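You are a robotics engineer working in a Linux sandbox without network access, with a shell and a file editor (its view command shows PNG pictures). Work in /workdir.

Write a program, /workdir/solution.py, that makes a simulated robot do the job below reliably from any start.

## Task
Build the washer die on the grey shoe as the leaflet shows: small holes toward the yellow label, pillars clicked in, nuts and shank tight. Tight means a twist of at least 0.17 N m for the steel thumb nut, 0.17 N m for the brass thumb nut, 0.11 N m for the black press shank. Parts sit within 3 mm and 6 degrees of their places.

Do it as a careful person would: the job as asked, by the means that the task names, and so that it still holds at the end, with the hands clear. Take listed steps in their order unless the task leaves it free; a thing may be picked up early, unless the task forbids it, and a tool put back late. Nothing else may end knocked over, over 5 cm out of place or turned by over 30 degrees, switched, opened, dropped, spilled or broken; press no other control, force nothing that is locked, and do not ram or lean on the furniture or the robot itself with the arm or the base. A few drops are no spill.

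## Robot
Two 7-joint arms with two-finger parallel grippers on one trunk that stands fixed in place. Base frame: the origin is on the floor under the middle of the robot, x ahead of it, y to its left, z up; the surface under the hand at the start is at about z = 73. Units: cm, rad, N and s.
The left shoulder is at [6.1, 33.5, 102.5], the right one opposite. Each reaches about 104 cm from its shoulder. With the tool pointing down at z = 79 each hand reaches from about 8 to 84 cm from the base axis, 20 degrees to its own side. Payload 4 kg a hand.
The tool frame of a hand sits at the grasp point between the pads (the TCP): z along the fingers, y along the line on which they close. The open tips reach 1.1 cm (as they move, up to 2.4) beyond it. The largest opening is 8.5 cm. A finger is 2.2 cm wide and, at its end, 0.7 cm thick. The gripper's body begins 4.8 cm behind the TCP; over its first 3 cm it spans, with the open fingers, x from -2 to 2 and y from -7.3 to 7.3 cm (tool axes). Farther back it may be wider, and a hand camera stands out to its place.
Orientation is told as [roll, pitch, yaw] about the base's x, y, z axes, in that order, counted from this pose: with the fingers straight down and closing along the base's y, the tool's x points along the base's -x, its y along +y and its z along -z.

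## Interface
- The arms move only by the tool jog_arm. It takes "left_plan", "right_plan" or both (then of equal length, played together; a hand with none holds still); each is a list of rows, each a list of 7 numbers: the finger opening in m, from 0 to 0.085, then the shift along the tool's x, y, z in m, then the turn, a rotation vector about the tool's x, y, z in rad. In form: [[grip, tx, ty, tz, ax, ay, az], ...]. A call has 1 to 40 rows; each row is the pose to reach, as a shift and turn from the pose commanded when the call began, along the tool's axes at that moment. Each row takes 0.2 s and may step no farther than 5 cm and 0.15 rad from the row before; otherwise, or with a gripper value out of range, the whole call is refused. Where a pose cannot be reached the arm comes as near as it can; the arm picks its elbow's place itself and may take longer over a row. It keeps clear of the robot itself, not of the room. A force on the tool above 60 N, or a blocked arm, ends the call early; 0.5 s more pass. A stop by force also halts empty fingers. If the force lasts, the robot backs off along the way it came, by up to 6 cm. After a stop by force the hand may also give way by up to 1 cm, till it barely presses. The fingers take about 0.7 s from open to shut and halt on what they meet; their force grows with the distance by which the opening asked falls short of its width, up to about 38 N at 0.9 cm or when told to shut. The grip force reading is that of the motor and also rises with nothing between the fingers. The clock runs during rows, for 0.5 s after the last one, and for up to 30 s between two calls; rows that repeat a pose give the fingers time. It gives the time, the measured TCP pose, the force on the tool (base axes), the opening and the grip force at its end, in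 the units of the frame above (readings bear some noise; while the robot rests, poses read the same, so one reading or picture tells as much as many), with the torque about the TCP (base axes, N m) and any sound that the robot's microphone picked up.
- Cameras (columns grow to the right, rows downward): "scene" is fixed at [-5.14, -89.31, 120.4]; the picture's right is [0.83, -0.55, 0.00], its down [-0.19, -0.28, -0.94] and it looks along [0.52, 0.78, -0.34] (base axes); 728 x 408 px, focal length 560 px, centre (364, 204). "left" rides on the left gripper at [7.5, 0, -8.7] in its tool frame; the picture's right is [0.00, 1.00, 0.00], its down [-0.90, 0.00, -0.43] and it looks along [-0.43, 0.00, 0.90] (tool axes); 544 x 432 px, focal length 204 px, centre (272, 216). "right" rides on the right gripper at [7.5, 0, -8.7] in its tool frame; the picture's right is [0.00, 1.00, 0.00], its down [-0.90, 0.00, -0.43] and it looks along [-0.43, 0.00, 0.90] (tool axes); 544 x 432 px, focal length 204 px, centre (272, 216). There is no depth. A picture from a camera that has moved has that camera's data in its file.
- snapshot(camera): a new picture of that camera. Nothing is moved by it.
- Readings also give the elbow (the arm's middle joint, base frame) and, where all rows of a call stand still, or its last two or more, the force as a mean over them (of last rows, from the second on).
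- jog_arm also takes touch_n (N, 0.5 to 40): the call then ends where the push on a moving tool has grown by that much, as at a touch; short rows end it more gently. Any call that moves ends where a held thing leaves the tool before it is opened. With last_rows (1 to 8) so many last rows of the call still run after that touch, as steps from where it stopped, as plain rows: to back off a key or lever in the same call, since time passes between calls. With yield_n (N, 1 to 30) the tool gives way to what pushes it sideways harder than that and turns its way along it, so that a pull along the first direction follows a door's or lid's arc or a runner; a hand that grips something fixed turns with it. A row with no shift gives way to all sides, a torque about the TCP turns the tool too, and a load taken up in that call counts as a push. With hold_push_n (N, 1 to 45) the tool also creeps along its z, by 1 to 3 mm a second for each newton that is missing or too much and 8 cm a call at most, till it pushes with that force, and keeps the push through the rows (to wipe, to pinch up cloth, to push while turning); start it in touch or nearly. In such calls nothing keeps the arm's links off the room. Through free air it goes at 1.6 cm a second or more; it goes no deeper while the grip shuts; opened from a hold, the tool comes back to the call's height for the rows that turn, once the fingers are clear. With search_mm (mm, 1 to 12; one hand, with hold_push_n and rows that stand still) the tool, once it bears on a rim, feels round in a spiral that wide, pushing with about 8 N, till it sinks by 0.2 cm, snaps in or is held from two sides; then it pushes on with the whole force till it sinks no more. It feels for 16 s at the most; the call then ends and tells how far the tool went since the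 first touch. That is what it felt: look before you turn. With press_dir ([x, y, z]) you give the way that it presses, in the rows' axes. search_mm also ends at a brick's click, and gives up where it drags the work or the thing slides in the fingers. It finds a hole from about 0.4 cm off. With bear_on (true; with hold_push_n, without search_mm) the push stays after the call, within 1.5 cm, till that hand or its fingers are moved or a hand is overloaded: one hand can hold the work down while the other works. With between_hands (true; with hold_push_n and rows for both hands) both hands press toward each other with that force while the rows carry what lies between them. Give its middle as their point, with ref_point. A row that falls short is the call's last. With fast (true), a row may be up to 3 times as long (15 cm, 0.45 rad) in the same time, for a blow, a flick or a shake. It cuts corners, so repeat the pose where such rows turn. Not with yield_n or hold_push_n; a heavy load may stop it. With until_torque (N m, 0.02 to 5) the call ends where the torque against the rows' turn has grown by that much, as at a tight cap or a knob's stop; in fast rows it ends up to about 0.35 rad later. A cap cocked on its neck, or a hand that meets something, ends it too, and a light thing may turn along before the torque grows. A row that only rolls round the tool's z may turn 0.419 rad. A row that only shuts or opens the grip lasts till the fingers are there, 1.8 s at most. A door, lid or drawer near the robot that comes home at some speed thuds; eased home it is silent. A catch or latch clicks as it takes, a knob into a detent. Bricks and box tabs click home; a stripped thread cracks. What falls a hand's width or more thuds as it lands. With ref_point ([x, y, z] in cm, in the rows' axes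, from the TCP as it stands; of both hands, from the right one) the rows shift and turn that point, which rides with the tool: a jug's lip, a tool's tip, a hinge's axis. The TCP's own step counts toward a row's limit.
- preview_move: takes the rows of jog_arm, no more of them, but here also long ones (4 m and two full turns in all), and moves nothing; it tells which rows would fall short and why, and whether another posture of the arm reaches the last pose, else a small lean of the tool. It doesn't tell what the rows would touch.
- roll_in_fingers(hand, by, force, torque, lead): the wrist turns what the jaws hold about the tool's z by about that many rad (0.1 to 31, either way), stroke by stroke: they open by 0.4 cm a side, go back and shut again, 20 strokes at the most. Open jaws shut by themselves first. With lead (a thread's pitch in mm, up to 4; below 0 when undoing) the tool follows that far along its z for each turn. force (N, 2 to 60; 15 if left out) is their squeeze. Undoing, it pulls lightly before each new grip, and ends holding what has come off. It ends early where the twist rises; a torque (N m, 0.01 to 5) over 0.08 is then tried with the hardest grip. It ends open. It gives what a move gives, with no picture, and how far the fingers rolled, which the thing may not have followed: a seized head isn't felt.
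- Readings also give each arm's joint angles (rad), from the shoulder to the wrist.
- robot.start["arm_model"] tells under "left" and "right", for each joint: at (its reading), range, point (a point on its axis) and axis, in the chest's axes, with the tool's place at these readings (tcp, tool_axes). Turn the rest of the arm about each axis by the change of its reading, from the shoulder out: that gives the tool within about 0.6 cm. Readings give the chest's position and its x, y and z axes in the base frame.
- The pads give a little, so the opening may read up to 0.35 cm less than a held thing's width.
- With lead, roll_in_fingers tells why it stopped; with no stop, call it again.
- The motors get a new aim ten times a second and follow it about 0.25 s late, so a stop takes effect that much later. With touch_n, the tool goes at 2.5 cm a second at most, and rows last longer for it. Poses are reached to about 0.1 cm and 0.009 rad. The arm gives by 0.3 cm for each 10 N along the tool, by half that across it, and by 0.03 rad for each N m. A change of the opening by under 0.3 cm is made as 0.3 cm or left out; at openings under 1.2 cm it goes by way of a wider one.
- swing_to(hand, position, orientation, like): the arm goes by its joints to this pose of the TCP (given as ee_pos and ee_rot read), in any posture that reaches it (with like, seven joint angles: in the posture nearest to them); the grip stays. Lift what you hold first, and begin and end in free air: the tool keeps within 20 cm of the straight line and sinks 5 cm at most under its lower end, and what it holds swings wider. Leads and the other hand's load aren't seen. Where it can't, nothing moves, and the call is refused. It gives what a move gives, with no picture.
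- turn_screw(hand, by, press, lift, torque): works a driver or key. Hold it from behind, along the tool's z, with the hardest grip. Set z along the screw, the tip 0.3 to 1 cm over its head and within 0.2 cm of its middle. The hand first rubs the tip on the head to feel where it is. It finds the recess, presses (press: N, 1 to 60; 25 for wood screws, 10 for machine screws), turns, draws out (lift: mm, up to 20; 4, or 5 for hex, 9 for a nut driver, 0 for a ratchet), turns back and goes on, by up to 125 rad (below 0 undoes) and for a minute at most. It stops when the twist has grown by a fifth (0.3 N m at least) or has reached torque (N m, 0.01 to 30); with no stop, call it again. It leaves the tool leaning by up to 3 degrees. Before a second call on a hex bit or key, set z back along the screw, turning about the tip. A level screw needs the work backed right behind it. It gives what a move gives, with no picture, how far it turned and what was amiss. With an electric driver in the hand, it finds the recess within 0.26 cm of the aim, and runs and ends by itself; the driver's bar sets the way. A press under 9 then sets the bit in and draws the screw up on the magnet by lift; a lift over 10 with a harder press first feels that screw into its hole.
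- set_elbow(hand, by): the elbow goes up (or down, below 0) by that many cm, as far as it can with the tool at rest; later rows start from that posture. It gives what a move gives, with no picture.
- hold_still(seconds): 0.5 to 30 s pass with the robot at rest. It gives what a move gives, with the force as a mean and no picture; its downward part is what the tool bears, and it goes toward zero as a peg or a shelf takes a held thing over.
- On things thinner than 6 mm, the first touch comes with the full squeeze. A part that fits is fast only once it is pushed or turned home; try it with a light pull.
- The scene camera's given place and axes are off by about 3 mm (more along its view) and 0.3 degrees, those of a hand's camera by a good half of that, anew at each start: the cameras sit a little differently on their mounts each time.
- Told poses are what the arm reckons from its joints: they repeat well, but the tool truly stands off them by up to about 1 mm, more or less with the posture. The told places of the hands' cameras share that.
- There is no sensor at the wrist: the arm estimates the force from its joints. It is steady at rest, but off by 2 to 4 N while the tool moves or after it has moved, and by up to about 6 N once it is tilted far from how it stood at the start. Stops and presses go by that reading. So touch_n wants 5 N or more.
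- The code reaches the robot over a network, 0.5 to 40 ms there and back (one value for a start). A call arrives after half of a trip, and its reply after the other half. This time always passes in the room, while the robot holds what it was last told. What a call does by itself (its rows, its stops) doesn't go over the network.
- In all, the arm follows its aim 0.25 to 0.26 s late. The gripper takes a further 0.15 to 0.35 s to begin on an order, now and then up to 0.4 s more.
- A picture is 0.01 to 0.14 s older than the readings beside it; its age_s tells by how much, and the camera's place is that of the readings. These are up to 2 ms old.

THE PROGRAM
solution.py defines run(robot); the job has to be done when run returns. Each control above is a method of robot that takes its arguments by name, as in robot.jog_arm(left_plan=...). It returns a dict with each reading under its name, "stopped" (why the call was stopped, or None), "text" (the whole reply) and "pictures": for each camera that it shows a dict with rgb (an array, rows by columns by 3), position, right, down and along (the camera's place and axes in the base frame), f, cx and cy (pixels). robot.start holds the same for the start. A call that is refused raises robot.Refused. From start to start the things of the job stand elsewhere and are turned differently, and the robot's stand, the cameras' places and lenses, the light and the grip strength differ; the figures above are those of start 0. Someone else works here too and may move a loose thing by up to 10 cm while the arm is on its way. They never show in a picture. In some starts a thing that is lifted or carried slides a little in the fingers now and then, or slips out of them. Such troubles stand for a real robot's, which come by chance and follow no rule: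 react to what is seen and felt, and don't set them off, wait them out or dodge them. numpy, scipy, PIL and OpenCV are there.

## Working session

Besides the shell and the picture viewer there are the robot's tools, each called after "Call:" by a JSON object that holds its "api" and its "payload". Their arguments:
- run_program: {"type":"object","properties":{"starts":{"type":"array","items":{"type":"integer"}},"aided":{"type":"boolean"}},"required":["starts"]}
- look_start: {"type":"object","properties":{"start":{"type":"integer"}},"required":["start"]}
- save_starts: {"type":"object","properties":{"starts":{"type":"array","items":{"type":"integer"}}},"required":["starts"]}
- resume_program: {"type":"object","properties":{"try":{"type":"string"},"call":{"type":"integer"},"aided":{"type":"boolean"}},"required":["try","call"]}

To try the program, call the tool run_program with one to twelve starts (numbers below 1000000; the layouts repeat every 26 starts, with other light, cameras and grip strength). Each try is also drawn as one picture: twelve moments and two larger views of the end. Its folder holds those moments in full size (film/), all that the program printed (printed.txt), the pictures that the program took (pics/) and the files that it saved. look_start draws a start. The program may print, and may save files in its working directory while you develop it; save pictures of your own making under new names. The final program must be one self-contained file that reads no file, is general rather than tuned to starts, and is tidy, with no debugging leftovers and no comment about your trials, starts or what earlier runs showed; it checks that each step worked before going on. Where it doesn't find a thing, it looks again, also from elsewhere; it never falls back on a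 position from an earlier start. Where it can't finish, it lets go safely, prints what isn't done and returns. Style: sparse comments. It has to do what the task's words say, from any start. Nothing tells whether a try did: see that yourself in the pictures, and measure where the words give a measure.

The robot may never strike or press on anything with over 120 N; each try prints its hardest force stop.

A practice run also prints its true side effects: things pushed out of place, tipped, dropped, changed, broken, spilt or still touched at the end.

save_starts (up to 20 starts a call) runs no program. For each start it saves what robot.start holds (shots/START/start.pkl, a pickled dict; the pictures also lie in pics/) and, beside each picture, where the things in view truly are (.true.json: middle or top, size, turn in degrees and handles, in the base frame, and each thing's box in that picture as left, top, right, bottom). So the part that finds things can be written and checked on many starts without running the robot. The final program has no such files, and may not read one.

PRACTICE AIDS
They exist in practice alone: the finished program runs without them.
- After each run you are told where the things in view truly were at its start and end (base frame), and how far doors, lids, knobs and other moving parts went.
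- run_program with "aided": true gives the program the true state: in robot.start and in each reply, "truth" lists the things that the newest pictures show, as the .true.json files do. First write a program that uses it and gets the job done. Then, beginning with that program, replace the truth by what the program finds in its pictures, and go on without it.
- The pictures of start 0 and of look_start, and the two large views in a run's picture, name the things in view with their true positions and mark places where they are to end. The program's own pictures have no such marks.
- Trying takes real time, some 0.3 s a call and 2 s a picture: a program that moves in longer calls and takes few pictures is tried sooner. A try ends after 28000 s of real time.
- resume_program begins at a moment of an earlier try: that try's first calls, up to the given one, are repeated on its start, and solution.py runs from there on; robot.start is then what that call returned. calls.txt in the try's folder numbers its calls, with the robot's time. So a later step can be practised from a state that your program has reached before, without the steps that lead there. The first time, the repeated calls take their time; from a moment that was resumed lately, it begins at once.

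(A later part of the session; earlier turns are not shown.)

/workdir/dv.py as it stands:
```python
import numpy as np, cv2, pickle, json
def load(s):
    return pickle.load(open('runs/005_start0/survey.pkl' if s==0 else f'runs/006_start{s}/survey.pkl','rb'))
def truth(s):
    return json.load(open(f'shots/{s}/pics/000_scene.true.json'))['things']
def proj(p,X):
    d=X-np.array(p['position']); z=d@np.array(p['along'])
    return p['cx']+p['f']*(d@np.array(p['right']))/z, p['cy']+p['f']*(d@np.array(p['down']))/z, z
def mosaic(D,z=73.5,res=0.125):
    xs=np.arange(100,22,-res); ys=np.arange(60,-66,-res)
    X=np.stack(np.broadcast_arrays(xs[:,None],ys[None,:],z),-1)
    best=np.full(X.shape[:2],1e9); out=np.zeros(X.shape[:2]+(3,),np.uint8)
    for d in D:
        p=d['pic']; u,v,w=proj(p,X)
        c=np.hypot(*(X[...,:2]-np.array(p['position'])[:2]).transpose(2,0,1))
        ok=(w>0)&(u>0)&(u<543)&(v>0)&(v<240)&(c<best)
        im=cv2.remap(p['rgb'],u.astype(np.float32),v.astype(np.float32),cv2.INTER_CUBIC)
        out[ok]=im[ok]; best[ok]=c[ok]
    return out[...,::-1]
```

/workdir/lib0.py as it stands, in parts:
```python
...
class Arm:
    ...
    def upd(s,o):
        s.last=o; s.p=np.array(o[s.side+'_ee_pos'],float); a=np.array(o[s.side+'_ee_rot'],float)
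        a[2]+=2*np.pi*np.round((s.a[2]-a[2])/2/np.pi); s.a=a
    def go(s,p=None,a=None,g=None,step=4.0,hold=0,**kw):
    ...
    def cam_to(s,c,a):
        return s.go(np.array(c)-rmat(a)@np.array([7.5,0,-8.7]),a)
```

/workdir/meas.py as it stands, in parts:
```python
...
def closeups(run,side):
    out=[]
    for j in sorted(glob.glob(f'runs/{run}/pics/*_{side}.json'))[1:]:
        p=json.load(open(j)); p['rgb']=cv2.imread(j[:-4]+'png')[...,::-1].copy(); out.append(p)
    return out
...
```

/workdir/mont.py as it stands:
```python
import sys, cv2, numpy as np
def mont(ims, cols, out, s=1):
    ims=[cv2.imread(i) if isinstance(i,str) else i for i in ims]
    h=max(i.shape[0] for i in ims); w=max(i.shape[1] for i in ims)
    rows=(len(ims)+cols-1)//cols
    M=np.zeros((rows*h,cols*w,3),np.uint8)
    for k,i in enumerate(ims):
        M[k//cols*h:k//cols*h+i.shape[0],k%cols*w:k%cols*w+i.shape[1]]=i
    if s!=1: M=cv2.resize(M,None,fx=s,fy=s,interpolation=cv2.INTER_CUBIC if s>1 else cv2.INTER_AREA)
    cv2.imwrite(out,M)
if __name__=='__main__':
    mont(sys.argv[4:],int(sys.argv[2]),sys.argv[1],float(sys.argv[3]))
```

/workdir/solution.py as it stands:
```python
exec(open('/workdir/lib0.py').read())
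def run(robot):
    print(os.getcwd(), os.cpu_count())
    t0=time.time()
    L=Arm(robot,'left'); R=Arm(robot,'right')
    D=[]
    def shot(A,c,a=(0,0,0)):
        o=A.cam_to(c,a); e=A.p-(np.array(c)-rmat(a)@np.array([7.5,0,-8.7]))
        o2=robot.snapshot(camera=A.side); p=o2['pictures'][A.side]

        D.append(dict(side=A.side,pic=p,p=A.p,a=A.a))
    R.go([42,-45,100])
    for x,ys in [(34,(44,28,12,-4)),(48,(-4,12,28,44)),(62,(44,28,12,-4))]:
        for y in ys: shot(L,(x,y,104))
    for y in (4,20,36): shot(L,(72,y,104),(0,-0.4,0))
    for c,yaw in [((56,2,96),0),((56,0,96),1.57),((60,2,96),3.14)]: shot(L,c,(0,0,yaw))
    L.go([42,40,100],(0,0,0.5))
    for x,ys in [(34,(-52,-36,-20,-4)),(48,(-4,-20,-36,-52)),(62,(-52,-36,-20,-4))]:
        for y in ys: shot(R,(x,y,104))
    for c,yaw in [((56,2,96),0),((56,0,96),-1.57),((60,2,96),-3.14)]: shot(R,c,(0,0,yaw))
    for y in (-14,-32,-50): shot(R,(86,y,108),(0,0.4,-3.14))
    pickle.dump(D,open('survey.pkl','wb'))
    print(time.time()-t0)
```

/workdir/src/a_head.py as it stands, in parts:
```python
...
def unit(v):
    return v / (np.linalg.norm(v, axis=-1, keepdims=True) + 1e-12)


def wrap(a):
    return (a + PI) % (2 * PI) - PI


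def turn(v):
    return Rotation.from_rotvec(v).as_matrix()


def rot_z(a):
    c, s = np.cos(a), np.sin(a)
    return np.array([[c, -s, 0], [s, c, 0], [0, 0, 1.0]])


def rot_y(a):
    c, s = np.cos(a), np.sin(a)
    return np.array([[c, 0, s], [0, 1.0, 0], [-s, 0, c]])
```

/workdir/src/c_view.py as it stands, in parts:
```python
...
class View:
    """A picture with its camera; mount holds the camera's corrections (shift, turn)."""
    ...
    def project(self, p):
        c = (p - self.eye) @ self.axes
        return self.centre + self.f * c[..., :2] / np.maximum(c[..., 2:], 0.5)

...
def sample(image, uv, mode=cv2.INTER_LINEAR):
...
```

View /workdir/v/a.png

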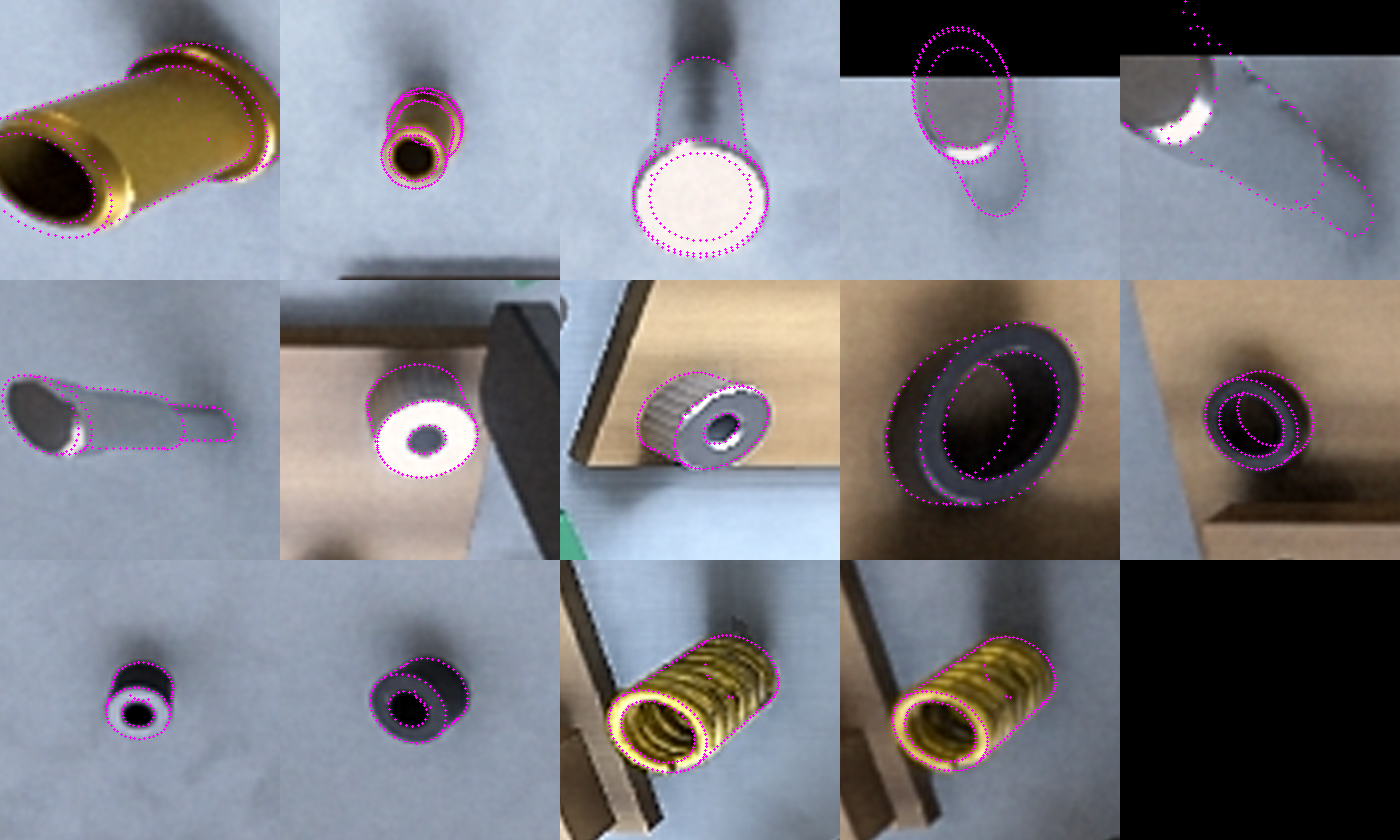

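```bash
cd /workdir
cat > exp1.py <<'E'
exec(open('/workdir/lib0.py').read())
LOG=open('log.txt','w')
def P(*a): print(*a,file=LOG,flush=True)
def short(o): return ' | '.join(l for l in o['text'].split('\n') if not l.startswith(('chest','left_elbow','right_elbow')))
def run(robot):
    L=Arm(robot,'left'); R=Arm(robot,'right')
    def st(o,s='left'): P(o['time'],o['stopped'],o[s+'_ee_pos'],o[s+'_ee_rot'],o[s+'_force'],o[s+'_width'],o[s+'_finger_force'],o[s+'_joint angles'])
    def jog(rows,s='left',**kw):
        o=robot.jog_arm(**{s+'_plan':rows},**kw); st(o,s); return o
    o=robot.swing_to(hand='left',position=[40,3,85],orientation=[0,0,1.571]); P(short(o))
    st(robot.hold_still(seconds=1))
    for d in (0.0005,0.0005,0.0005,0.001,-0.001,-0.001,-0.0005): jog([[0.085,d,0,0,0,0,0]])
    P('long'); jog([[0.085,0,0,-0.03*k,0,0,0] for k in (1,2,3)]); st(robot.hold_still(seconds=1)); jog([[0.085,0,0,0,0,0,0]])
    jog([[0.085,0,0,0.03*k,0,0,0] for k in (1,2,3,3,3)]); st(robot.hold_still(seconds=1))
    o=robot.swing_to(hand='left',position=[36,3,85],orientation=[0,0,1.571]); st(o)
    o=robot.swing_to(hand='right',position=[34,-14,84],orientation=[0,-1.1,0.0+1.2]) if 0 else None
    L.a[2]=1.57; L.upd(o or robot.hold_still(seconds=.5))
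    for g in (0.085,0.054,0.024,0.0):
        P('touch',g); L.go([36,3,77],g=g,hold=4); 
        o=jog([[g,0,0,0.005*k,0,0,0] for k in range(1,9)],touch_n=6); P(o['text'].split('\n')[0],'|',o['text'].split('\n')[-1])
        o=jog([[g,0,0,0,0,0,0]]*3); o=jog([[g,0,0,-0.001,0,0,0]]*3);o=jog([[g,0,0,-0.001,0,0,0]]*3);o=jog([[g,0,0,-0.001,0,0,0]]*3); L.upd(o)
    L.go([42,10,100],(0,0,1.57),g=0.085)
    o=R.cam_to([42,-12,100],(0,0,0))
    try:
        o=robot.swing_to(hand='right',position=[38,-12,98],orientation=[0,-1.1,1.571]); st(o,'right')
    except robot.Refused as e: P('refused',e)
    R.upd(robot.hold_still(seconds=.5))
    L.go([38,8,99],(0,0,1.57)); robot.snapshot(camera='right')
    L.go([38,8,99],(0,0,0.3)); robot.snapshot(camera='right')
    L.go([38,8,99],(0,0,3.14)); robot.snapshot(camera='right')
    for g in (0.085,0.054,0.024,0.0):
        L.go([38,8,99],(0,0,4.71),g=g,hold=5); robot.snapshot(camera='right'); robot.snapshot(camera='left')
    P(short(robot.preview_move(left_plan=[[0.085,0,0,0.5,0,0,0]])) )
E
cp exp1.py solution.py
```

```text
(no output)
```

Call:
{"api": "run_program", "payload": {"starts": [0]}}

```text
start 0: the program ran to its end; ended at 84 s after 64 calls; force stops 0; side effects: none; picture: runs/007_start0/film.png
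truly, at the start (base frame, cm): steel die plate middle [31.6, 13.8, 73.6], turned 159.0 degrees; small die ring middle [70.1, -50.4, 73.6], turned 115.0 degrees; large die ring middle [65.6, -41.0, 74.5], turned 171.0 degrees; blue stripper plate middle [56.4, 26.7, 73.5], turned 85.0 degrees; long punch plate middle [68.7, 28.4, 75.1], turned -93.0 degrees; green spacer plate middle [43.4, -14.4, 73.4], turned 126.0 degrees; red top plate middle [45.4, 30.7, 73.6], turned -88.0 degrees; small round punch middle [59.1, -48.3, 75.4], turned -27.0 degrees; large round punch middle [38.2, -24.4, 75.4], turned 0.0 degrees; yellow die spring middle [42.5, -1.2, 75.0], turned 169.0 degrees; brass guide bush middle [43.5, -39.9, 75.0], turned 110.0 degrees; yellow die spring middle [66.8, -13.2, 75.0], turned 2.0 degrees; brass guide bush middle [31.1, -24.5, 75.0], turned 78.0 degrees; steel thumb nut middle [51.9, -19.2, 74.6], turned 58.0 degrees; brass thumb nut middle [70.7, -5.0, 73.7], turned 90.0 degrees; guide pillar middle [70.0, -20.0, 78.9], turned -90.0 degrees
truly, at the end (base frame, cm): steel die plate middle [31.6, 13.8, 73.6], turned 159.0 degrees; small die ring middle [70.1, -50.4, 73.6], turned 115.0 degrees; large die ring middle [65.6, -41.0, 74.5], turned 171.0 degrees; blue stripper plate middle [56.4, 26.7, 73.5], turned 85.0 degrees; long punch plate middle [68.7, 28.4, 75.1], turned -93.0 degrees; green spacer plate middle [43.4, -14.4, 73.4], turned 126.0 degrees; red top plate middle [45.4, 30.7, 73.6], turned -88.0 degrees; small round punch middle [59.1, -48.3, 75.4], turned -27.0 degrees; large round punch middle [38.2, -24.4, 75.4], turned 0.0 degrees; yellow die spring middle [42.5, -1.2, 75.0], turned 169.0 degrees; brass guide bush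 middle [43.5, -39.9, 75.0], turned 110.0 degrees; yellow die spring middle [66.8, -13.2, 75.0], turned 2.0 degrees; brass guide bush middle [31.1, -24.5, 75.0], turned 78.0 degrees; steel thumb nut middle [51.9, -19.2, 74.6], turned 58.0 degrees; brass thumb nut middle [70.7, -5.0, 73.7], turned 90.0 degrees; guide pillar middle [70.0, -20.0, 78.9], turned -90.0 degrees
```

```bash
cd /workdir; d=$(ls -d runs/* | tail -1); cat $d/log.txt; python3 mont.py v/a.png 4 0.75 $(ls $d/pics/*right.png | tail -n +2) $(ls $d/pics/*left.png | tail -n +2)
```

```text
time: 4.1 | left_ee_pos: [39.99, 3.03, 85.02] | left_ee_rot: [-0.002, 0.0, 1.567] | left_force: [1.2, -0.1, -0.5] | left_ft_torque: [0.06, 0.22, -0.03] | left_width: 8.51 | left_finger_force: 0.0 | left_joint angles: [1.166, 0.641, 0.679, 1.789, -0.504, 0.89, 1.314] | right_ee_pos: [47.36, -26.63, 103.29] | right_ee_rot: [0.0, 0.0, 0.002] | right_force: [1.9, 0.8, -0.3] | right_ft_torque: [-0.13, 0.34, 0.0] | right_width: 8.51 | right_finger_force: 0.0 | right_joint angles: [-0.648, 0.648, -1.4, 1.543, 0.641, 1.489, 2.372]
5.6 None [40.0, 3.04, 85.01] [-0.002, 0.0, 1.567] [1.1, -0.2, -0.5] 8.51 0.0 [1.166, 0.642, 0.677, 1.789, -0.504, 0.89, 1.316]
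6.3 None [39.96, 2.92, 85.01] [-0.002, 0.0, 1.567] [1.4, 0.5, -0.3] 8.51 0.0 [1.168, 0.642, 0.677, 1.789, -0.503, 0.89, 1.312]
7.0 None [39.97, 2.94, 85.0] [-0.002, 0.0, 1.567] [1.4, 0.5, -0.3] 8.51 0.1 [1.168, 0.642, 0.677, 1.789, -0.503, 0.89, 1.312]
7.8 None [39.98, 2.84, 85.01] [-0.002, 0.0, 1.567] [0.7, 0.4, -1.1] 8.51 0.0 [1.168, 0.644, 0.677, 1.785, -0.503, 0.892, 1.311]
8.5 None [39.97, 2.82, 85.02] [-0.002, 0.0, 1.567] [1.1, 0.6, -1.0] 8.51 0.0 [1.168, 0.644, 0.677, 1.785, -0.503, 0.892, 1.311]
9.2 None [39.97, 2.82, 85.02] [-0.002, 0.0, 1.567] [1.0, 0.5, -1.0] 8.51 0.0 [1.168, 0.644, 0.677, 1.785, -0.503, 0.892, 1.311]
9.9 None [39.95, 2.96, 85.0] [-0.002, 0.0, 1.567] [1.8, -0.1, -0.8] 8.51 0.0 [1.166, 0.642, 0.677, 1.789, -0.503, 0.89, 1.312]
10.6 None [39.98, 2.94, 85.0] [-0.002, 0.0, 1.567] [1.7, 0.0, -1.0] 8.51 0.1 [1.166, 0.642, 0.675, 1.787, -0.503, 0.89, 1.312]
long
11.7 None [40.0, 3.05, 94.02] [-0.002, 0.002, 1.567] [0.6, 0.5, -0.7] 8.51 0.0 [1.227, 0.511, 0.763, 1.67, -0.386, 1.115, 1.218]
13.2 None [40.0, 3.06, 94.03] [-0.002, 0.0, 1.567] [0.4, 0.5, -0.6] 8.51 0.0 [1.225, 0.513, 0.763, 1.667, -0.386, 1.117, 1.218]
14.0 None [40.0, 3.06, 94.03] [-0.002, 0.0, 1.567] [0.4, 0.4, -0.6] 8.51 0.0 [1.225, 0.513, 0.763, 1.667, -0.386, 1.117, 1.218]
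15.5 None [39.99, 2.97, 84.95] [0.0, 0.0, 1.567] [1.3, -0.4, 0.7] 8.51 0.2 [1.164, 0.642, 0.674, 1.787, -0.503, 0.888, 1.312]
17.0 None [39.99, 2.97, 84.97] [-0.002, 0.0, 1.567] [1.3, -0.4, 0.7] 8.51 0.2 [1.164, 0.642, 0.674, 1.787, -0.503, 0.888, 1.312]
18.0 None [36.0, 2.96, 85.02] [-0.004, 0.002, 1.567] [1.8, 0.3, -0.4] 8.51 0.1 [1.22, 0.578, 0.632, 1.888, -0.456, 0.82, 1.227]
touch 0.085
22.8 stopped in row 8 (left hand): the force on the tool changed by as much as was asked; the commanded pose now lies on the row's line, as far along as the tool got [35.94, 3.06, 74.08] [0.0, 0.0, 1.567] [0.9, -0.3, 1.7] 8.51 0.2 [1.091, 0.784, 0.45, 1.955, -0.634, 0.546, 1.374]
time: 22.8 | stopped in row 8 (left hand): the force on the tool changed by as much as was asked; the commanded pose now lies on the row's line, as far along as the tool got
23.9 None [35.94, 3.04, 74.08] [0.0, 0.0, 1.567] [0.8, -0.3, 1.1] 8.51 0.1 [1.091, 0.784, 0.45, 1.955, -0.634, 0.546, 1.374]
25.0 None [35.94, 3.02, 74.19] [-0.002, 0.0, 1.567] [0.9, 0.0, -0.1] 8.51 0.0 [1.093, 0.782, 0.452, 1.955, -0.632, 0.548, 1.372]
26.1 None [35.96, 3.01, 74.28] [-0.002, 0.0, 1.567] [0.6, 0.2, -0.5] 8.51 0.1 [1.093, 0.778, 0.454, 1.955, -0.63, 0.55, 1.37]
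27.2 None [35.93, 2.99, 74.4] [-0.002, 0.0, 1.567] [0.5, 0.4, -0.7] 8.51 0.1 [1.094, 0.777, 0.456, 1.955, -0.628, 0.552, 1.368]
touch 0.054
30.4 stopped in row 6 (left hand): the force on the tool changed by as much as was asked; the commanded pose now lies on the row's line, as far along as the tool got [36.07, 3.03, 75.01] [0.0, 0.0, 1.567] [1.6, 0.0, 1.4] 5.43 0.1 [1.091, 0.763, 0.454, 1.95, -0.6, 0.565, 1.347]
time: 30.4 | stopped in row 6 (left hand): the force on the tool changed by as much as was asked; the commanded pose now lies on the row's line, as far along as the tool got
31.6 None [36.07, 3.03, 75.01] [0.0, 0.0, 1.567] [1.6, 0.0, 0.9] 5.43 0.2 [1.091, 0.763, 0.454, 1.95, -0.6, 0.565, 1.347]
32.7 None [36.07, 3.03, 75.11] [-0.002, 0.0, 1.567] [1.5, -0.2, 0.1] 5.43 0.1 [1.093, 0.761, 0.456, 1.95, -0.6, 0.565, 1.346]
33.8 None [36.08, 3.01, 75.2] [-0.002, 0.0, 1.567] [0.8, 0.0, -0.4] 5.43 0.1 [1.093, 0.759, 0.457, 1.95, -0.597, 0.569, 1.344]
34.9 None [36.07, 3.03, 75.31] [-0.002, 0.0, 1.567] [0.6, -0.1, -0.8] 5.43 0.1 [1.094, 0.756, 0.459, 1.95, -0.595, 0.571, 1.342]
touch 0.024
38.0 stopped in row 5 (left hand): the force on the tool changed by as much as was asked; the commanded pose now lies on the row's line, as far along as the tool got [35.96, 3.05, 75.38] [0.0, 0.0, 1.567] [1.3, 1.0, 1.3] 2.44 0.0 [1.091, 0.752, 0.45, 1.951, -0.585, 0.569, 1.332]
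time: 38.0 | stopped in row 5 (left hand): the force on the tool changed by as much as was asked; the commanded pose now lies on the row's line, as far along as the tool got
39.1 None [35.95, 3.02, 75.38] [-0.002, 0.0, 1.567] [1.3, 0.6, 0.6] 2.44 0.0 [1.091, 0.752, 0.45, 1.951, -0.585, 0.567, 1.332]
40.2 None [35.94, 3.0, 75.49] [-0.002, 0.0, 1.567] [1.4, 0.7, 0.3] 2.44 0.2 [1.093, 0.75, 0.452, 1.951, -0.583, 0.571, 1.33]
41.3 None [35.95, 3.02, 75.61] [-0.002, 0.0, 1.567] [1.2, 0.7, 0.3] 2.44 0.1 [1.093, 0.747, 0.454, 1.951, -0.581, 0.572, 1.328]
42.4 None [35.91, 3.03, 75.71] [-0.002, 0.0, 1.567] [0.7, 0.1, 0.0] 2.44 0.1 [1.094, 0.745, 0.454, 1.951, -0.579, 0.574, 1.326]
touch 0.0
45.5 stopped in row 5 (left hand): the force on the tool changed by as much as was asked; the commanded pose now lies on the row's line, as far along as the tool got [36.09, 2.98, 75.4] [-0.002, 0.0, 1.567] [0.8, -0.2, 2.3] 0.0 27.3 [1.084, 0.752, 0.442, 1.946, -0.572, 0.567, 1.321]
time: 45.5 | stopped in row 5 (left hand): the force on the tool changed by as much as was asked; the commanded pose now lies on the row's line, as far along as the tool got
46.6 None [36.08, 2.95, 75.4] [-0.002, 0.0, 1.567] [0.9, -0.7, 1.5] 0.0 27.3 [1.084, 0.752, 0.442, 1.946, -0.574, 0.567, 1.321]
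47.7 None [36.07, 2.94, 75.51] [-0.002, 0.0, 1.567] [0.6, -0.2, 1.0] 0.0 27.4 [1.086, 0.75, 0.443, 1.946, -0.572, 0.569, 1.319]
48.8 None [36.08, 2.94, 75.59] [-0.002, 0.0, 1.567] [0.7, -0.7, 0.5] 0.0 27.5 [1.086, 0.749, 0.445, 1.946, -0.571, 0.572, 1.318]
49.9 None [36.07, 2.94, 75.71] [-0.002, 0.0, 1.567] [0.8, -0.6, 0.1] 0.0 27.5 [1.087, 0.745, 0.447, 1.946, -0.569, 0.574, 1.316]
63.6 None [38.0, -12.05, 97.97] [0.006, -1.098, 1.567] [2.0, -0.8, 2.5] 8.51 0.1 [-0.244, 0.463, -0.049, 2.218, -1.164, 1.218, -0.49]
every row is in reach
```

View /workdir/v/a.png

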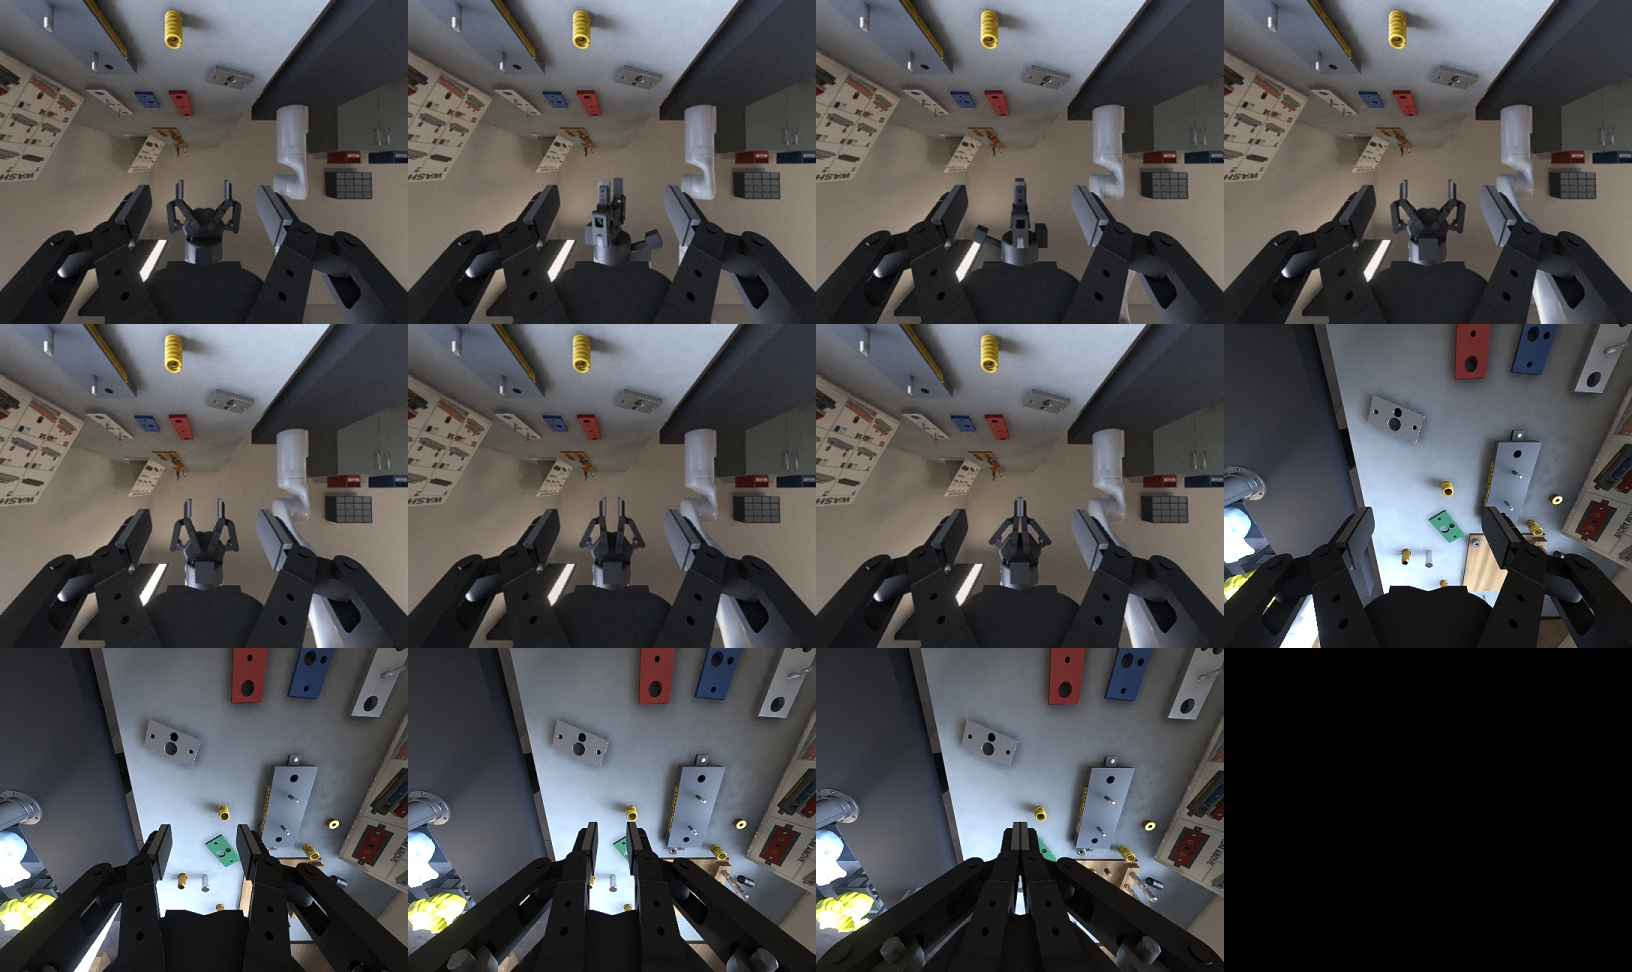

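```bash
cd /workdir
python3 - <<'E'
exec(open('meas.py').read())
from mont import mont
V=[View(p,np.zeros(6)) for p in closeups('007_start0','right')]
def rect(v,y=8,res=0.04):
    xs=np.arange(38-11,38+11,res); zs=np.arange(99+15,99-3,-res)
    X=np.stack(np.broadcast_arrays(xs[None,:],y,zs[:,None]),-1)
    im=sample(v.rgb,v.project(X),cv2.INTER_CUBIC)[...,::-1].copy()
    im=np.clip((im/255.)**0.6*300,0,255).astype(np.uint8)
    for i in range(0,im.shape[0],25):
        for j in range(0,im.shape[1],25): cv2.circle(im,(j,i),2 if (i==375 or j==275) else 1,(0,255,255),-1)
    return im
mont([rect(V[i]) for i in (2,3,4,5,6)],3,'v/a.png')
E
```

```text
(no output)
```

View /workdir/v/a.png

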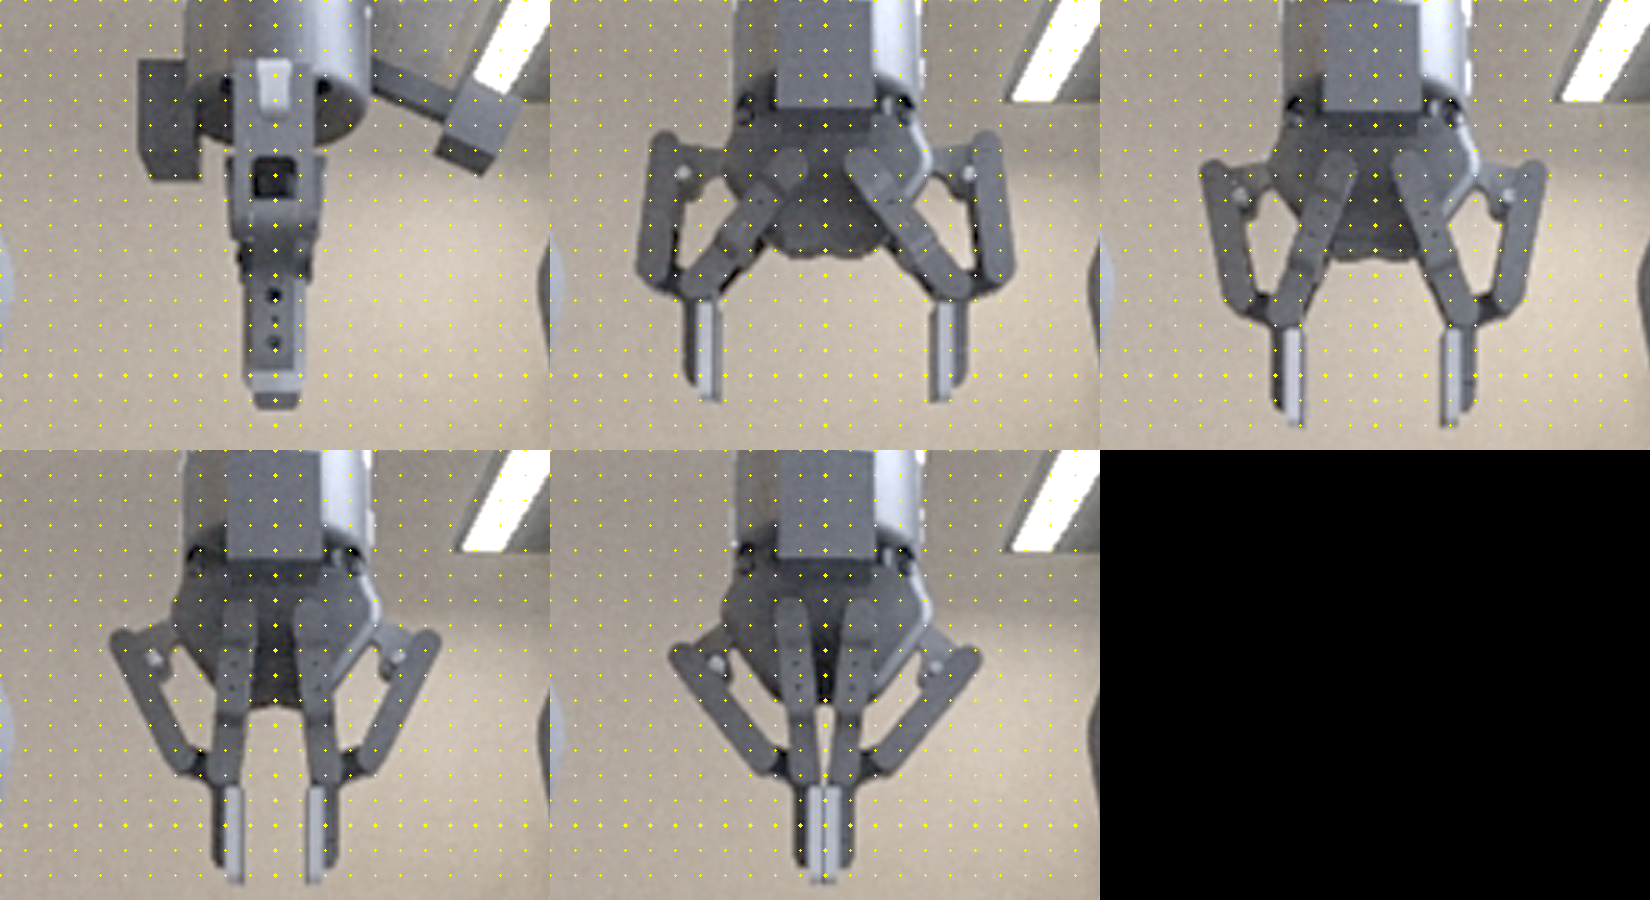

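```bash
cd /workdir
cat > src/d_arm.py <<'E'
# ---------------------------------------------------------------- arms

DOWN = np.diag([-1.0, 1.0, -1.0])
CAMERA = vec(7.5, 0, -8.7)
OPEN = 8.5


def tool_axes(yaw, lean=0.0):
    """Fingers down, leaning toward the heading yaw by lean; the camera trails the heading."""
    return rot_z(yaw) @ rot_y(-lean) @ DOWN


def tip_length(width):
    return float(np.interp(width, [0, 1.2, 2.4, 4, 5.4, 7, 8.5], [2.4, 2.43, 2.38, 2.25, 2.01, 1.62, 1.08]))


class Kinematics:
    def __init__(self, start, side):
        model = start['arm_model'][side]
        chest, axes = np.array(start['chest position'], float), np.array(start['chest axes'], float).T
        self.at, self.range = np.array(model['at']), np.array(model['range'])
        self.points = np.array(model['point']) @ axes.T + chest
        self.axes = unit(np.array(model['axis']) @ axes.T)
        self.tcp = axes @ np.array(model['tcp']) + chest
        self.tool = Rotation.from_matrix(axes @ np.array(model['tool_axes']).T).as_matrix()
        self.sign = 1 if side == 'left' else -1
        tcp, self.upright_tool, points, axes = self.forward(np.zeros(7))
        self.senses = np.sign(axes.sum(1))
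        self.shoulder = vec(*points[0, :2], points[1, 2])
        self.upper, self.fore, self.wrist = np.diff([*points[[1, 3, 5], 2], tcp[2]])

    def forward(self, q):
        R, t, points, axes = np.eye(3), np.zeros(3), [], []
        for r, p, a in zip(turn(self.axes * (q - self.at)[:, None]), self.points, self.axes):
            points.append(R @ p + t)
            axes.append(R @ a)
            t, R = t + R @ (p - r @ p), R @ r
        return R @ self.tcp + t, R @ self.tool, np.array(points), np.array(axes)

    def polish(self, q, p, R):
        for _ in range(4):
            tcp, tool, points, axes = self.forward(q)
            J = np.vstack([np.cross(axes, tcp - points).T / 30, axes.T])
            error = np.r_[(p - tcp) / 30, Rotation.from_matrix(R @ tool.T).as_rotvec()]
            q = q + J.T @ np.linalg.solve(J @ J.T + 1e-4 * np.eye(6), error)
        return q

    def posture(self, p, R, near=None):
        """The most comfortable joint angles for a pose and their cost; None if out of reach."""
        line = p - self.wrist * R[:, 2] - self.shoulder
        d = np.linalg.norm(line)
        if not 30 < d < 71.3:
            return None, np.inf
        line = line / d
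        foot = (self.upper ** 2 - self.fore ** 2 + d * d) / (2 * d)
        up = unit(UP - line * line[2])
        out = np.cross(up, line) * self.sign
        best = None, np.inf
        for swivel in (0.4, 0.1, 0.7, 1.0, -0.2, 1.3):
            elbow = foot * line + np.sqrt(self.upper ** 2 - foot ** 2) * (np.cos(swivel) * up + np.sin(swivel) * out)
            angles, frame = [], np.eye(3)
            for link in (elbow, d * line - elbow, R[:, 2]):
                x, y, z = unit(link) @ frame
                angles += [np.arctan2(y, x), np.arccos(np.clip(z, -1, 1))]
                frame = frame @ rot_z(angles[-2]) @ rot_y(angles[-1])
            rest = frame.T @ R @ self.upright_tool.T
            angles = np.array(angles + [np.arctan2(rest[1, 0], rest[0, 0])])
            for flip in (0, 1):
                q = wrap((angles + flip * vec(0, 0, 0, 0, PI, -2 * angles[5], PI)) * self.senses)
                room = np.minimum(q - self.range[:, 0], self.range[:, 1] - q)
                if room.min() < 0.12 or abs(q[5]) < 0.25 or q[1] < 0.12 or elbow[2] < -5:
                    continue
                cost = (swivel - 0.4) ** 2 + (np.maximum(0.5 - room, 0) ** 2).sum() * 6
                cost += max(0, d - 68) * 0.15 + max(0, abs(q[4]) - 1.6) + max(0, 0.5 - abs(q[5]))
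                if near is not None:
                    cost += 0.05 * np.abs(q - near).sum()
                if cost < best[1]:
                    best = q, cost
            if best[1] < 0.05:
                break
        return best


class Arm:
    """One arm. aim and aim_axes follow the commanded pose, pos and axes the measured one."""

    def __init__(self, robot, side):
        self.robot, self.side = robot, side
        self.kin = Kinematics(robot.start, side)
        self.mount = np.zeros(6)
        self.grip = OPEN
        self.read(robot.start)
        self.sync()

    def read(self, reply):
        def get(key):
            return np.array(reply[f'{self.side}_{key}'], float)
        self.pos, self.force, self.joints = get('ee_pos'), get('force'), get('joint angles')
        self.axes = Rotation.from_euler('xyz', get('ee_rot')).as_matrix() @ DOWN
        self.width, self.squeeze = float(get('width')), float(get('finger_force'))
        self.stopped, self.text = reply['stopped'], reply['text']

    def sync(self):
        self.aim, self.aim_axes = self.pos.copy(), self.axes.copy()

    def call(self, name, **args):
        self.read(getattr(self.robot, name)(**args))
        trace(self, name, args)  #DBG

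    def move(self, p=None, R=None, grip=None, step=3.0, rest=0, **options):
        """Straight move; True if it arrived."""
        p = self.aim if p is None else np.array(p, float)
        R = self.aim_axes if R is None else R
        self.grip = self.grip if grip is None else float(np.clip(grip, 0, OPEN))
        shift = (p - self.aim) @ self.aim_axes
        spin = Rotation.from_matrix(self.aim_axes.T @ R).as_rotvec()
        n = int(min(40 - rest, np.ceil(max(np.linalg.norm(shift) / step, np.linalg.norm(spin) / 0.1, 0.1))))
        rows = [[self.grip / 100, *(np.r_[shift / 100, spin] * k / n).tolist()] for k in range(1, n + 1)]
        self.call('jog_arm', **{self.side + '_plan': rows + rows[-1:] * rest}, **options)
        if 'hold_push_n' in options or (np.linalg.norm(self.pos - p) > 0.6 and not self.stopped):
            self.sync()
            return False
        if self.stopped:
            share = np.clip((self.pos - self.aim) @ (p - self.aim) / max(shift @ shift, 1e-6), 0, 1)
            self.aim, self.aim_axes = self.aim + share * (p - self.aim), self.aim_axes @ turn(spin * share)
            if np.linalg.norm(self.pos - self.aim) > 0.4:
                self.sync()
            return False
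        self.aim, self.aim_axes = p, R
        return True

    def shift(self, by, **options):
        return self.move(self.aim + by, **options)

    def fingers(self, width):
        self.move(grip=width, rest=1)

    def swing(self, p, R, q):
        rpy = Rotation.from_matrix(R @ DOWN).as_euler('xyz')
        try:
            self.call('swing_to', hand=self.side, position=p.tolist(), orientation=rpy.tolist(), like=q.tolist())
        except self.robot.Refused as refusal:
            log('swing refused', p, refusal)  #DBG
            return False
        if self.stopped or np.linalg.norm(self.pos - p) > 0.6:
            self.sync()
            return False
        self.aim, self.aim_axes = p.copy(), R
        return True

    def travel(self, p, R, slack=1.0):
        """Goes by the joints, in as many legs as keep the tool near the straight line."""
        p = np.array(p, float)
        q = self.kin.posture(p, R, self.joints)[0]
        if q is None:
            return False
        legs = self.legs(self.aim, self.joints, p, R, self.kin.polish(q, p, R), slack, 3)
        return all(self.swing(*leg) for leg in legs)

    def legs(self, p0, q0, p1, R1, q1, slack, depth):
        tcp, tool = self.kin.forward((q0 + q1) / 2)[:2]
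        middle = (p0 + p1) / 2
        off = tcp - middle
        if depth == 0 or (off[2] > -slack and np.linalg.norm(off) < 4 * slack):
            return [(p1, R1, q1)]
        q = self.kin.polish((q0 + q1) / 2, middle, tool)
        return (self.legs(p0, q0, middle, tool, q, slack, depth - 1)
                + self.legs(middle, q, p1, R1, q1, slack, depth - 1))

    def press(self, force, search=0, rows=3, way=-UP):
        options = {'search_mm': search} if search else {}
        self.move(rest=rows - 1, hold_push_n=force, press_dir=(way @ self.aim_axes).tolist(), **options)

    def roll(self, by, **options):
        self.call('roll_in_fingers', hand=self.side, by=by, **options)
        self.grip = self.width
        self.sync()


E
cat > src/z_dbg.py <<'E'
import os, pickle, time
np.set_printoptions(precision=2, suppress=True, linewidth=170)
_LOG = open('log.txt', 'w') if os.path.basename(os.path.dirname(os.getcwd())) == 'runs' else None
def log(*a):
    print(*[round(float(x), 2) if isinstance(x, (float, np.floating)) else x for x in a], file=_LOG, flush=True)
_N = [0]
def trace(arm, name, args):
    _N[0] += 1
    extra = [l for l in arm.text.split('\n') if not l.startswith(('left_', 'right_', 'chest', 'time', 'left j', 'right j'))]
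    log(f'    #{_N[0]}', arm.side[0], name[:5], {k: v for k, v in args.items() if k in ('touch_n', 'hold_push_n', 'search_mm', 'by', 'torque', 'lead')} or '', arm.pos, 'F', arm.force, 'w', arm.width, arm.squeeze, ' | '.join(extra).replace('the force on the tool changed by as much as was asked; the commanded pose now lies on the row\'s line, as far along as the tool got', 'touch'))
E
cat > exp2.py <<'E'
for f in ['a_head','d_arm','z_dbg']: exec(open(f'/workdir/src/{f}.py').read())
def run(robot):
    L=Arm(robot,'left'); R=Arm(robot,'right'); d=PI/180
    S=vec(57.2,-1,75.2)
    def at(x,y,z): return S+rot_z(-PI/2)@vec(x,y,z)
    def go(A,p,yaw,lean=0,h=94):
        if A.aim[2]<h-1: A.move(vec(*A.aim[:2],h))
        assert A.travel(vec(*p[:2],h),tool_axes(yaw,lean)),(p,yaw)
    def pick(A,n,p,yaw,w,over,h=94):
        log('PICK',n); A.fingers(w+1.5); go(A,p,yaw,h=h); z=p[2]+over+tip_length(w)
        A.move(vec(*p[:2],z+2)); A.move(vec(*p[:2],z),touch_n=6); A.fingers(0); A.shift(UP*2,step=1); return z-p[2]
    def put(A,n,p,yaw,off,first,w,h=94,free=False):
        log('PUT',n,'seat z',p[2]+off,'first',p[2]+off+first); go(A,p,yaw,h=h); A.move(vec(*p[:2],p[2]+off+first+.4),rest=1)
        A.move(vec(*p[:2],p[2]+off-.2),touch_n=6,step=.25)
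        if A.pos[2]>p[2]+off+.2:
            A.press(10,search=4)
            if A.pos[2]>p[2]+off+.2 and not free: A.move(vec(*A.aim[:2],p[2]+off-.2),touch_n=8,step=.25)
    def leave(A,w):
        A.fingers(w+.8); A.shift(UP*6); robot.snapshot(camera=A.side); _N[0]+=1
    def park(A): go(A,vec(35,40*A.kin.sign,0),A.kin.sign*1.0,h=98)
    park(R)
    o=pick(L,'die',vec(31.6,13.8,73),159*d+PI,5.4,.15); put(L,'die',at(0,0,0),PI/2,o,3,5.4); leave(L,5.4); park(L)
    o=pick(R,'Lring',vec(65.62,-40.96,73.9),-1,2.5,.65); put(R,'Lring',at(0,.9,.6),-PI/2,o,.6,2.5); leave(R,2.5)
    o=pick(R,'Sring',vec(70.13,-50.43,73),-1,1.6,.65); put(R,'Sring',at(0,-1.4,.6),-PI/2,o,.6,1.6); leave(R,1.6); park(R)
    o=pick(L,'blue',vec(56.42,26.66,73),85*d+PI,5.4,.15); put(L,'blue',at(0,0,1.2),PI/2,o,1.8,5.4); leave(L,5.4); park(L)
    o=pick(R,'nut',vec(51.92,-19.18,73.9),-1,2.4,.3); put(R,'nut',at(4,0,2.2),-PI/2,o,.8,2.4,free=True)
    R.roll(25,lead=1.5,torque=.25); R.roll(25,lead=1.5,torque=.25); leave(R,2.4)
    o=pick(R,'pillar',vec(70,-20,73.9),-PI/2,1.6,7.0,h=97); put(R,'pillar',at(8,0,-1.8),-PI/2,o,1.8,1.6,h=97); R.press(20,rows=10); R.press(40,rows=10); leave(R,1.6)
    o=pick(R,'pillar',vec(70,-25,73.9),-PI/2,1.6,7.0,h=97); put(R,'pillar',at(-8,0,-1.8),-PI/2,o,1.8,1.6,h=97); R.press(20,rows=10); R.press(40,rows=10); leave(R,1.6)
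    park(R)
E
cp exp2.py solution.py; python3 - <<'E'
exec(open('exp2.py').read())
st=pickle.load(open('shots/0/start.pkl','rb'))
for s in ('left','right'):
    K=Kinematics(st,s); print(K.senses,K.shoulder,K.upper,K.fore,K.wrist)
    for p,yaw,lean in [(vec(57,-1,85),K.sign*PI/2,0),(vec(57,-1,85),0,0),(vec(90,K.sign*30,77),0,.6),(vec(40,K.sign*30,77),3,.7)]:
        R=tool_axes(yaw,lean); t=time.time(); q,c=K.posture(p,R); t=time.time()-t
        if q is None: print(None); continue
        f=K.forward(q); print(q,round(c,2),f[0]-p,np.abs(f[1]-R).max().round(3),K.forward(K.polish(q,p,R))[0]-p,round(t*1e3,2))
E
```

```text
[-1.  1.  1.  1.  1.  1.  1.] [  6.    32.97 102.49] 42.080268367162276 31.43636842942624 30.94999687403282
[ 0.37  0.93 -0.49  1.11  0.42  1.19  0.73] 0.0 [-0.34  0.18  0.48] 0.001 [-0.  0. -0.] 0.49
[ 0.37  0.93 -0.49  1.11  0.42  1.19  2.3 ] 0.0 [-0.34  0.17  0.48] 0.001 [-0.  0. -0.] 0.22
[-0.2   1.29 -0.74  0.88  1.13  0.66  2.52] 0.09 [-0.3   0.17  0.81] 0.001 [-0. -0. -0.] 0.7
[-0.16  1.04 -0.47  1.51  0.34  1.4  -0.29] 0.0 [-0.32 -0.03  0.51] 0.001 [-0.  0. -0.] 0.19
[ 1.  1. -1.  1. -1.  1. -1.] [  6.02 -33.03 102.49] 42.07153278377287 31.43470265724426 30.950001776559247
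[ 0.33  0.91 -0.5   1.16  0.43  1.17  0.74] 0.0 [-0.38 -0.12  0.48] 0.001 [-0. -0. -0.] 0.2
[ 0.33  0.91 -0.5   1.16  0.43  1.17  2.31] 0.0 [-0.38 -0.13  0.48] 0.001 [-0. -0. -0.] 0.18
[-0.11  1.23 -0.43  0.89  0.74  0.54  2.68] 0.09 [-0.19  0.07  0.49] 0.001 [-0.  0. -0.] 0.72
[-0.26  1.04 -0.47  1.52  0.23  1.36 -0.41] 0.0 [-0.3  0.1  0.5] 0.001 [-0. -0. -0.] 0.18
```

Call:
{"api": "run_program", "payload": {"starts": [0]}}

```text
start 0: the program ran to its end; ended at 456 s after 124 calls; force stops 0; side effects: none; picture: runs/008_start0/film.png
truly, at the start (base frame, cm): steel die plate middle [31.6, 13.8, 73.6], turned 159.0 degrees; small die ring middle [70.1, -50.4, 73.6], turned 115.0 degrees; large die ring middle [65.6, -41.0, 74.5], turned 171.0 degrees; blue stripper plate middle [56.4, 26.7, 73.5], turned 85.0 degrees; long punch plate middle [68.7, 28.4, 75.1], turned -93.0 degrees; green spacer plate middle [43.4, -14.4, 73.4], turned 126.0 degrees; red top plate middle [45.4, 30.7, 73.6], turned -88.0 degrees; small round punch middle [59.1, -48.3, 75.4], turned -27.0 degrees; large round punch middle [38.2, -24.4, 75.4], turned 0.0 degrees; yellow die spring middle [42.5, -1.2, 75.0], turned 169.0 degrees; brass guide bush middle [43.5, -39.9, 75.0], turned 110.0 degrees; yellow die spring middle [66.8, -13.2, 75.0], turned 2.0 degrees; brass guide bush middle [31.1, -24.5, 75.0], turned 78.0 degrees; steel thumb nut middle [51.9, -19.2, 74.6], turned 58.0 degrees; brass thumb nut middle [70.7, -5.0, 73.7], turned 90.0 degrees; guide pillar middle [70.0, -20.0, 78.9], turned -90.0 degrees
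truly, at the end (base frame, cm): steel die plate middle [57.2, -1.0, 75.8], turned -90.0 degrees; small die ring middle [55.8, -0.8, 76.0], turned 0.0 degrees; large die ring middle [65.6, -41.0, 74.5], turned 171.0 degrees; blue stripper plate middle [54.7, 33.5, 73.5], turned 84.0 degrees; long punch plate middle [68.7, 28.4, 75.1], turned -93.0 degrees; green spacer plate middle [43.4, -14.4, 73.4], turned 126.0 degrees; red top plate middle [45.4, 30.7, 73.6], turned -88.0 degrees; small round punch middle [59.1, -48.3, 75.4], turned -27.0 degrees; large round punch middle [38.2, -24.4, 75.4], turned 0.0 degrees; yellow die spring middle [42.5, -1.2, 75.0], turned 169.0 degrees; brass guide bush middle [43.5, -39.9, 75.0], turned 110.0 degrees; yellow die spring middle [66.8, -13.2, 75.0], turned 2.0 degrees; brass guide bush middle [31.1, -24.5, 75.0], turned 78.0 degrees; steel thumb nut middle [57.2, -5.0, 78.2], turned -54.0 degrees; brass thumb nut middle [70.7, -5.0, 73.7], turned 90.0 degrees; guide pillar middle [57.2, -9.0, 78.6], turned -78.0 degrees
```

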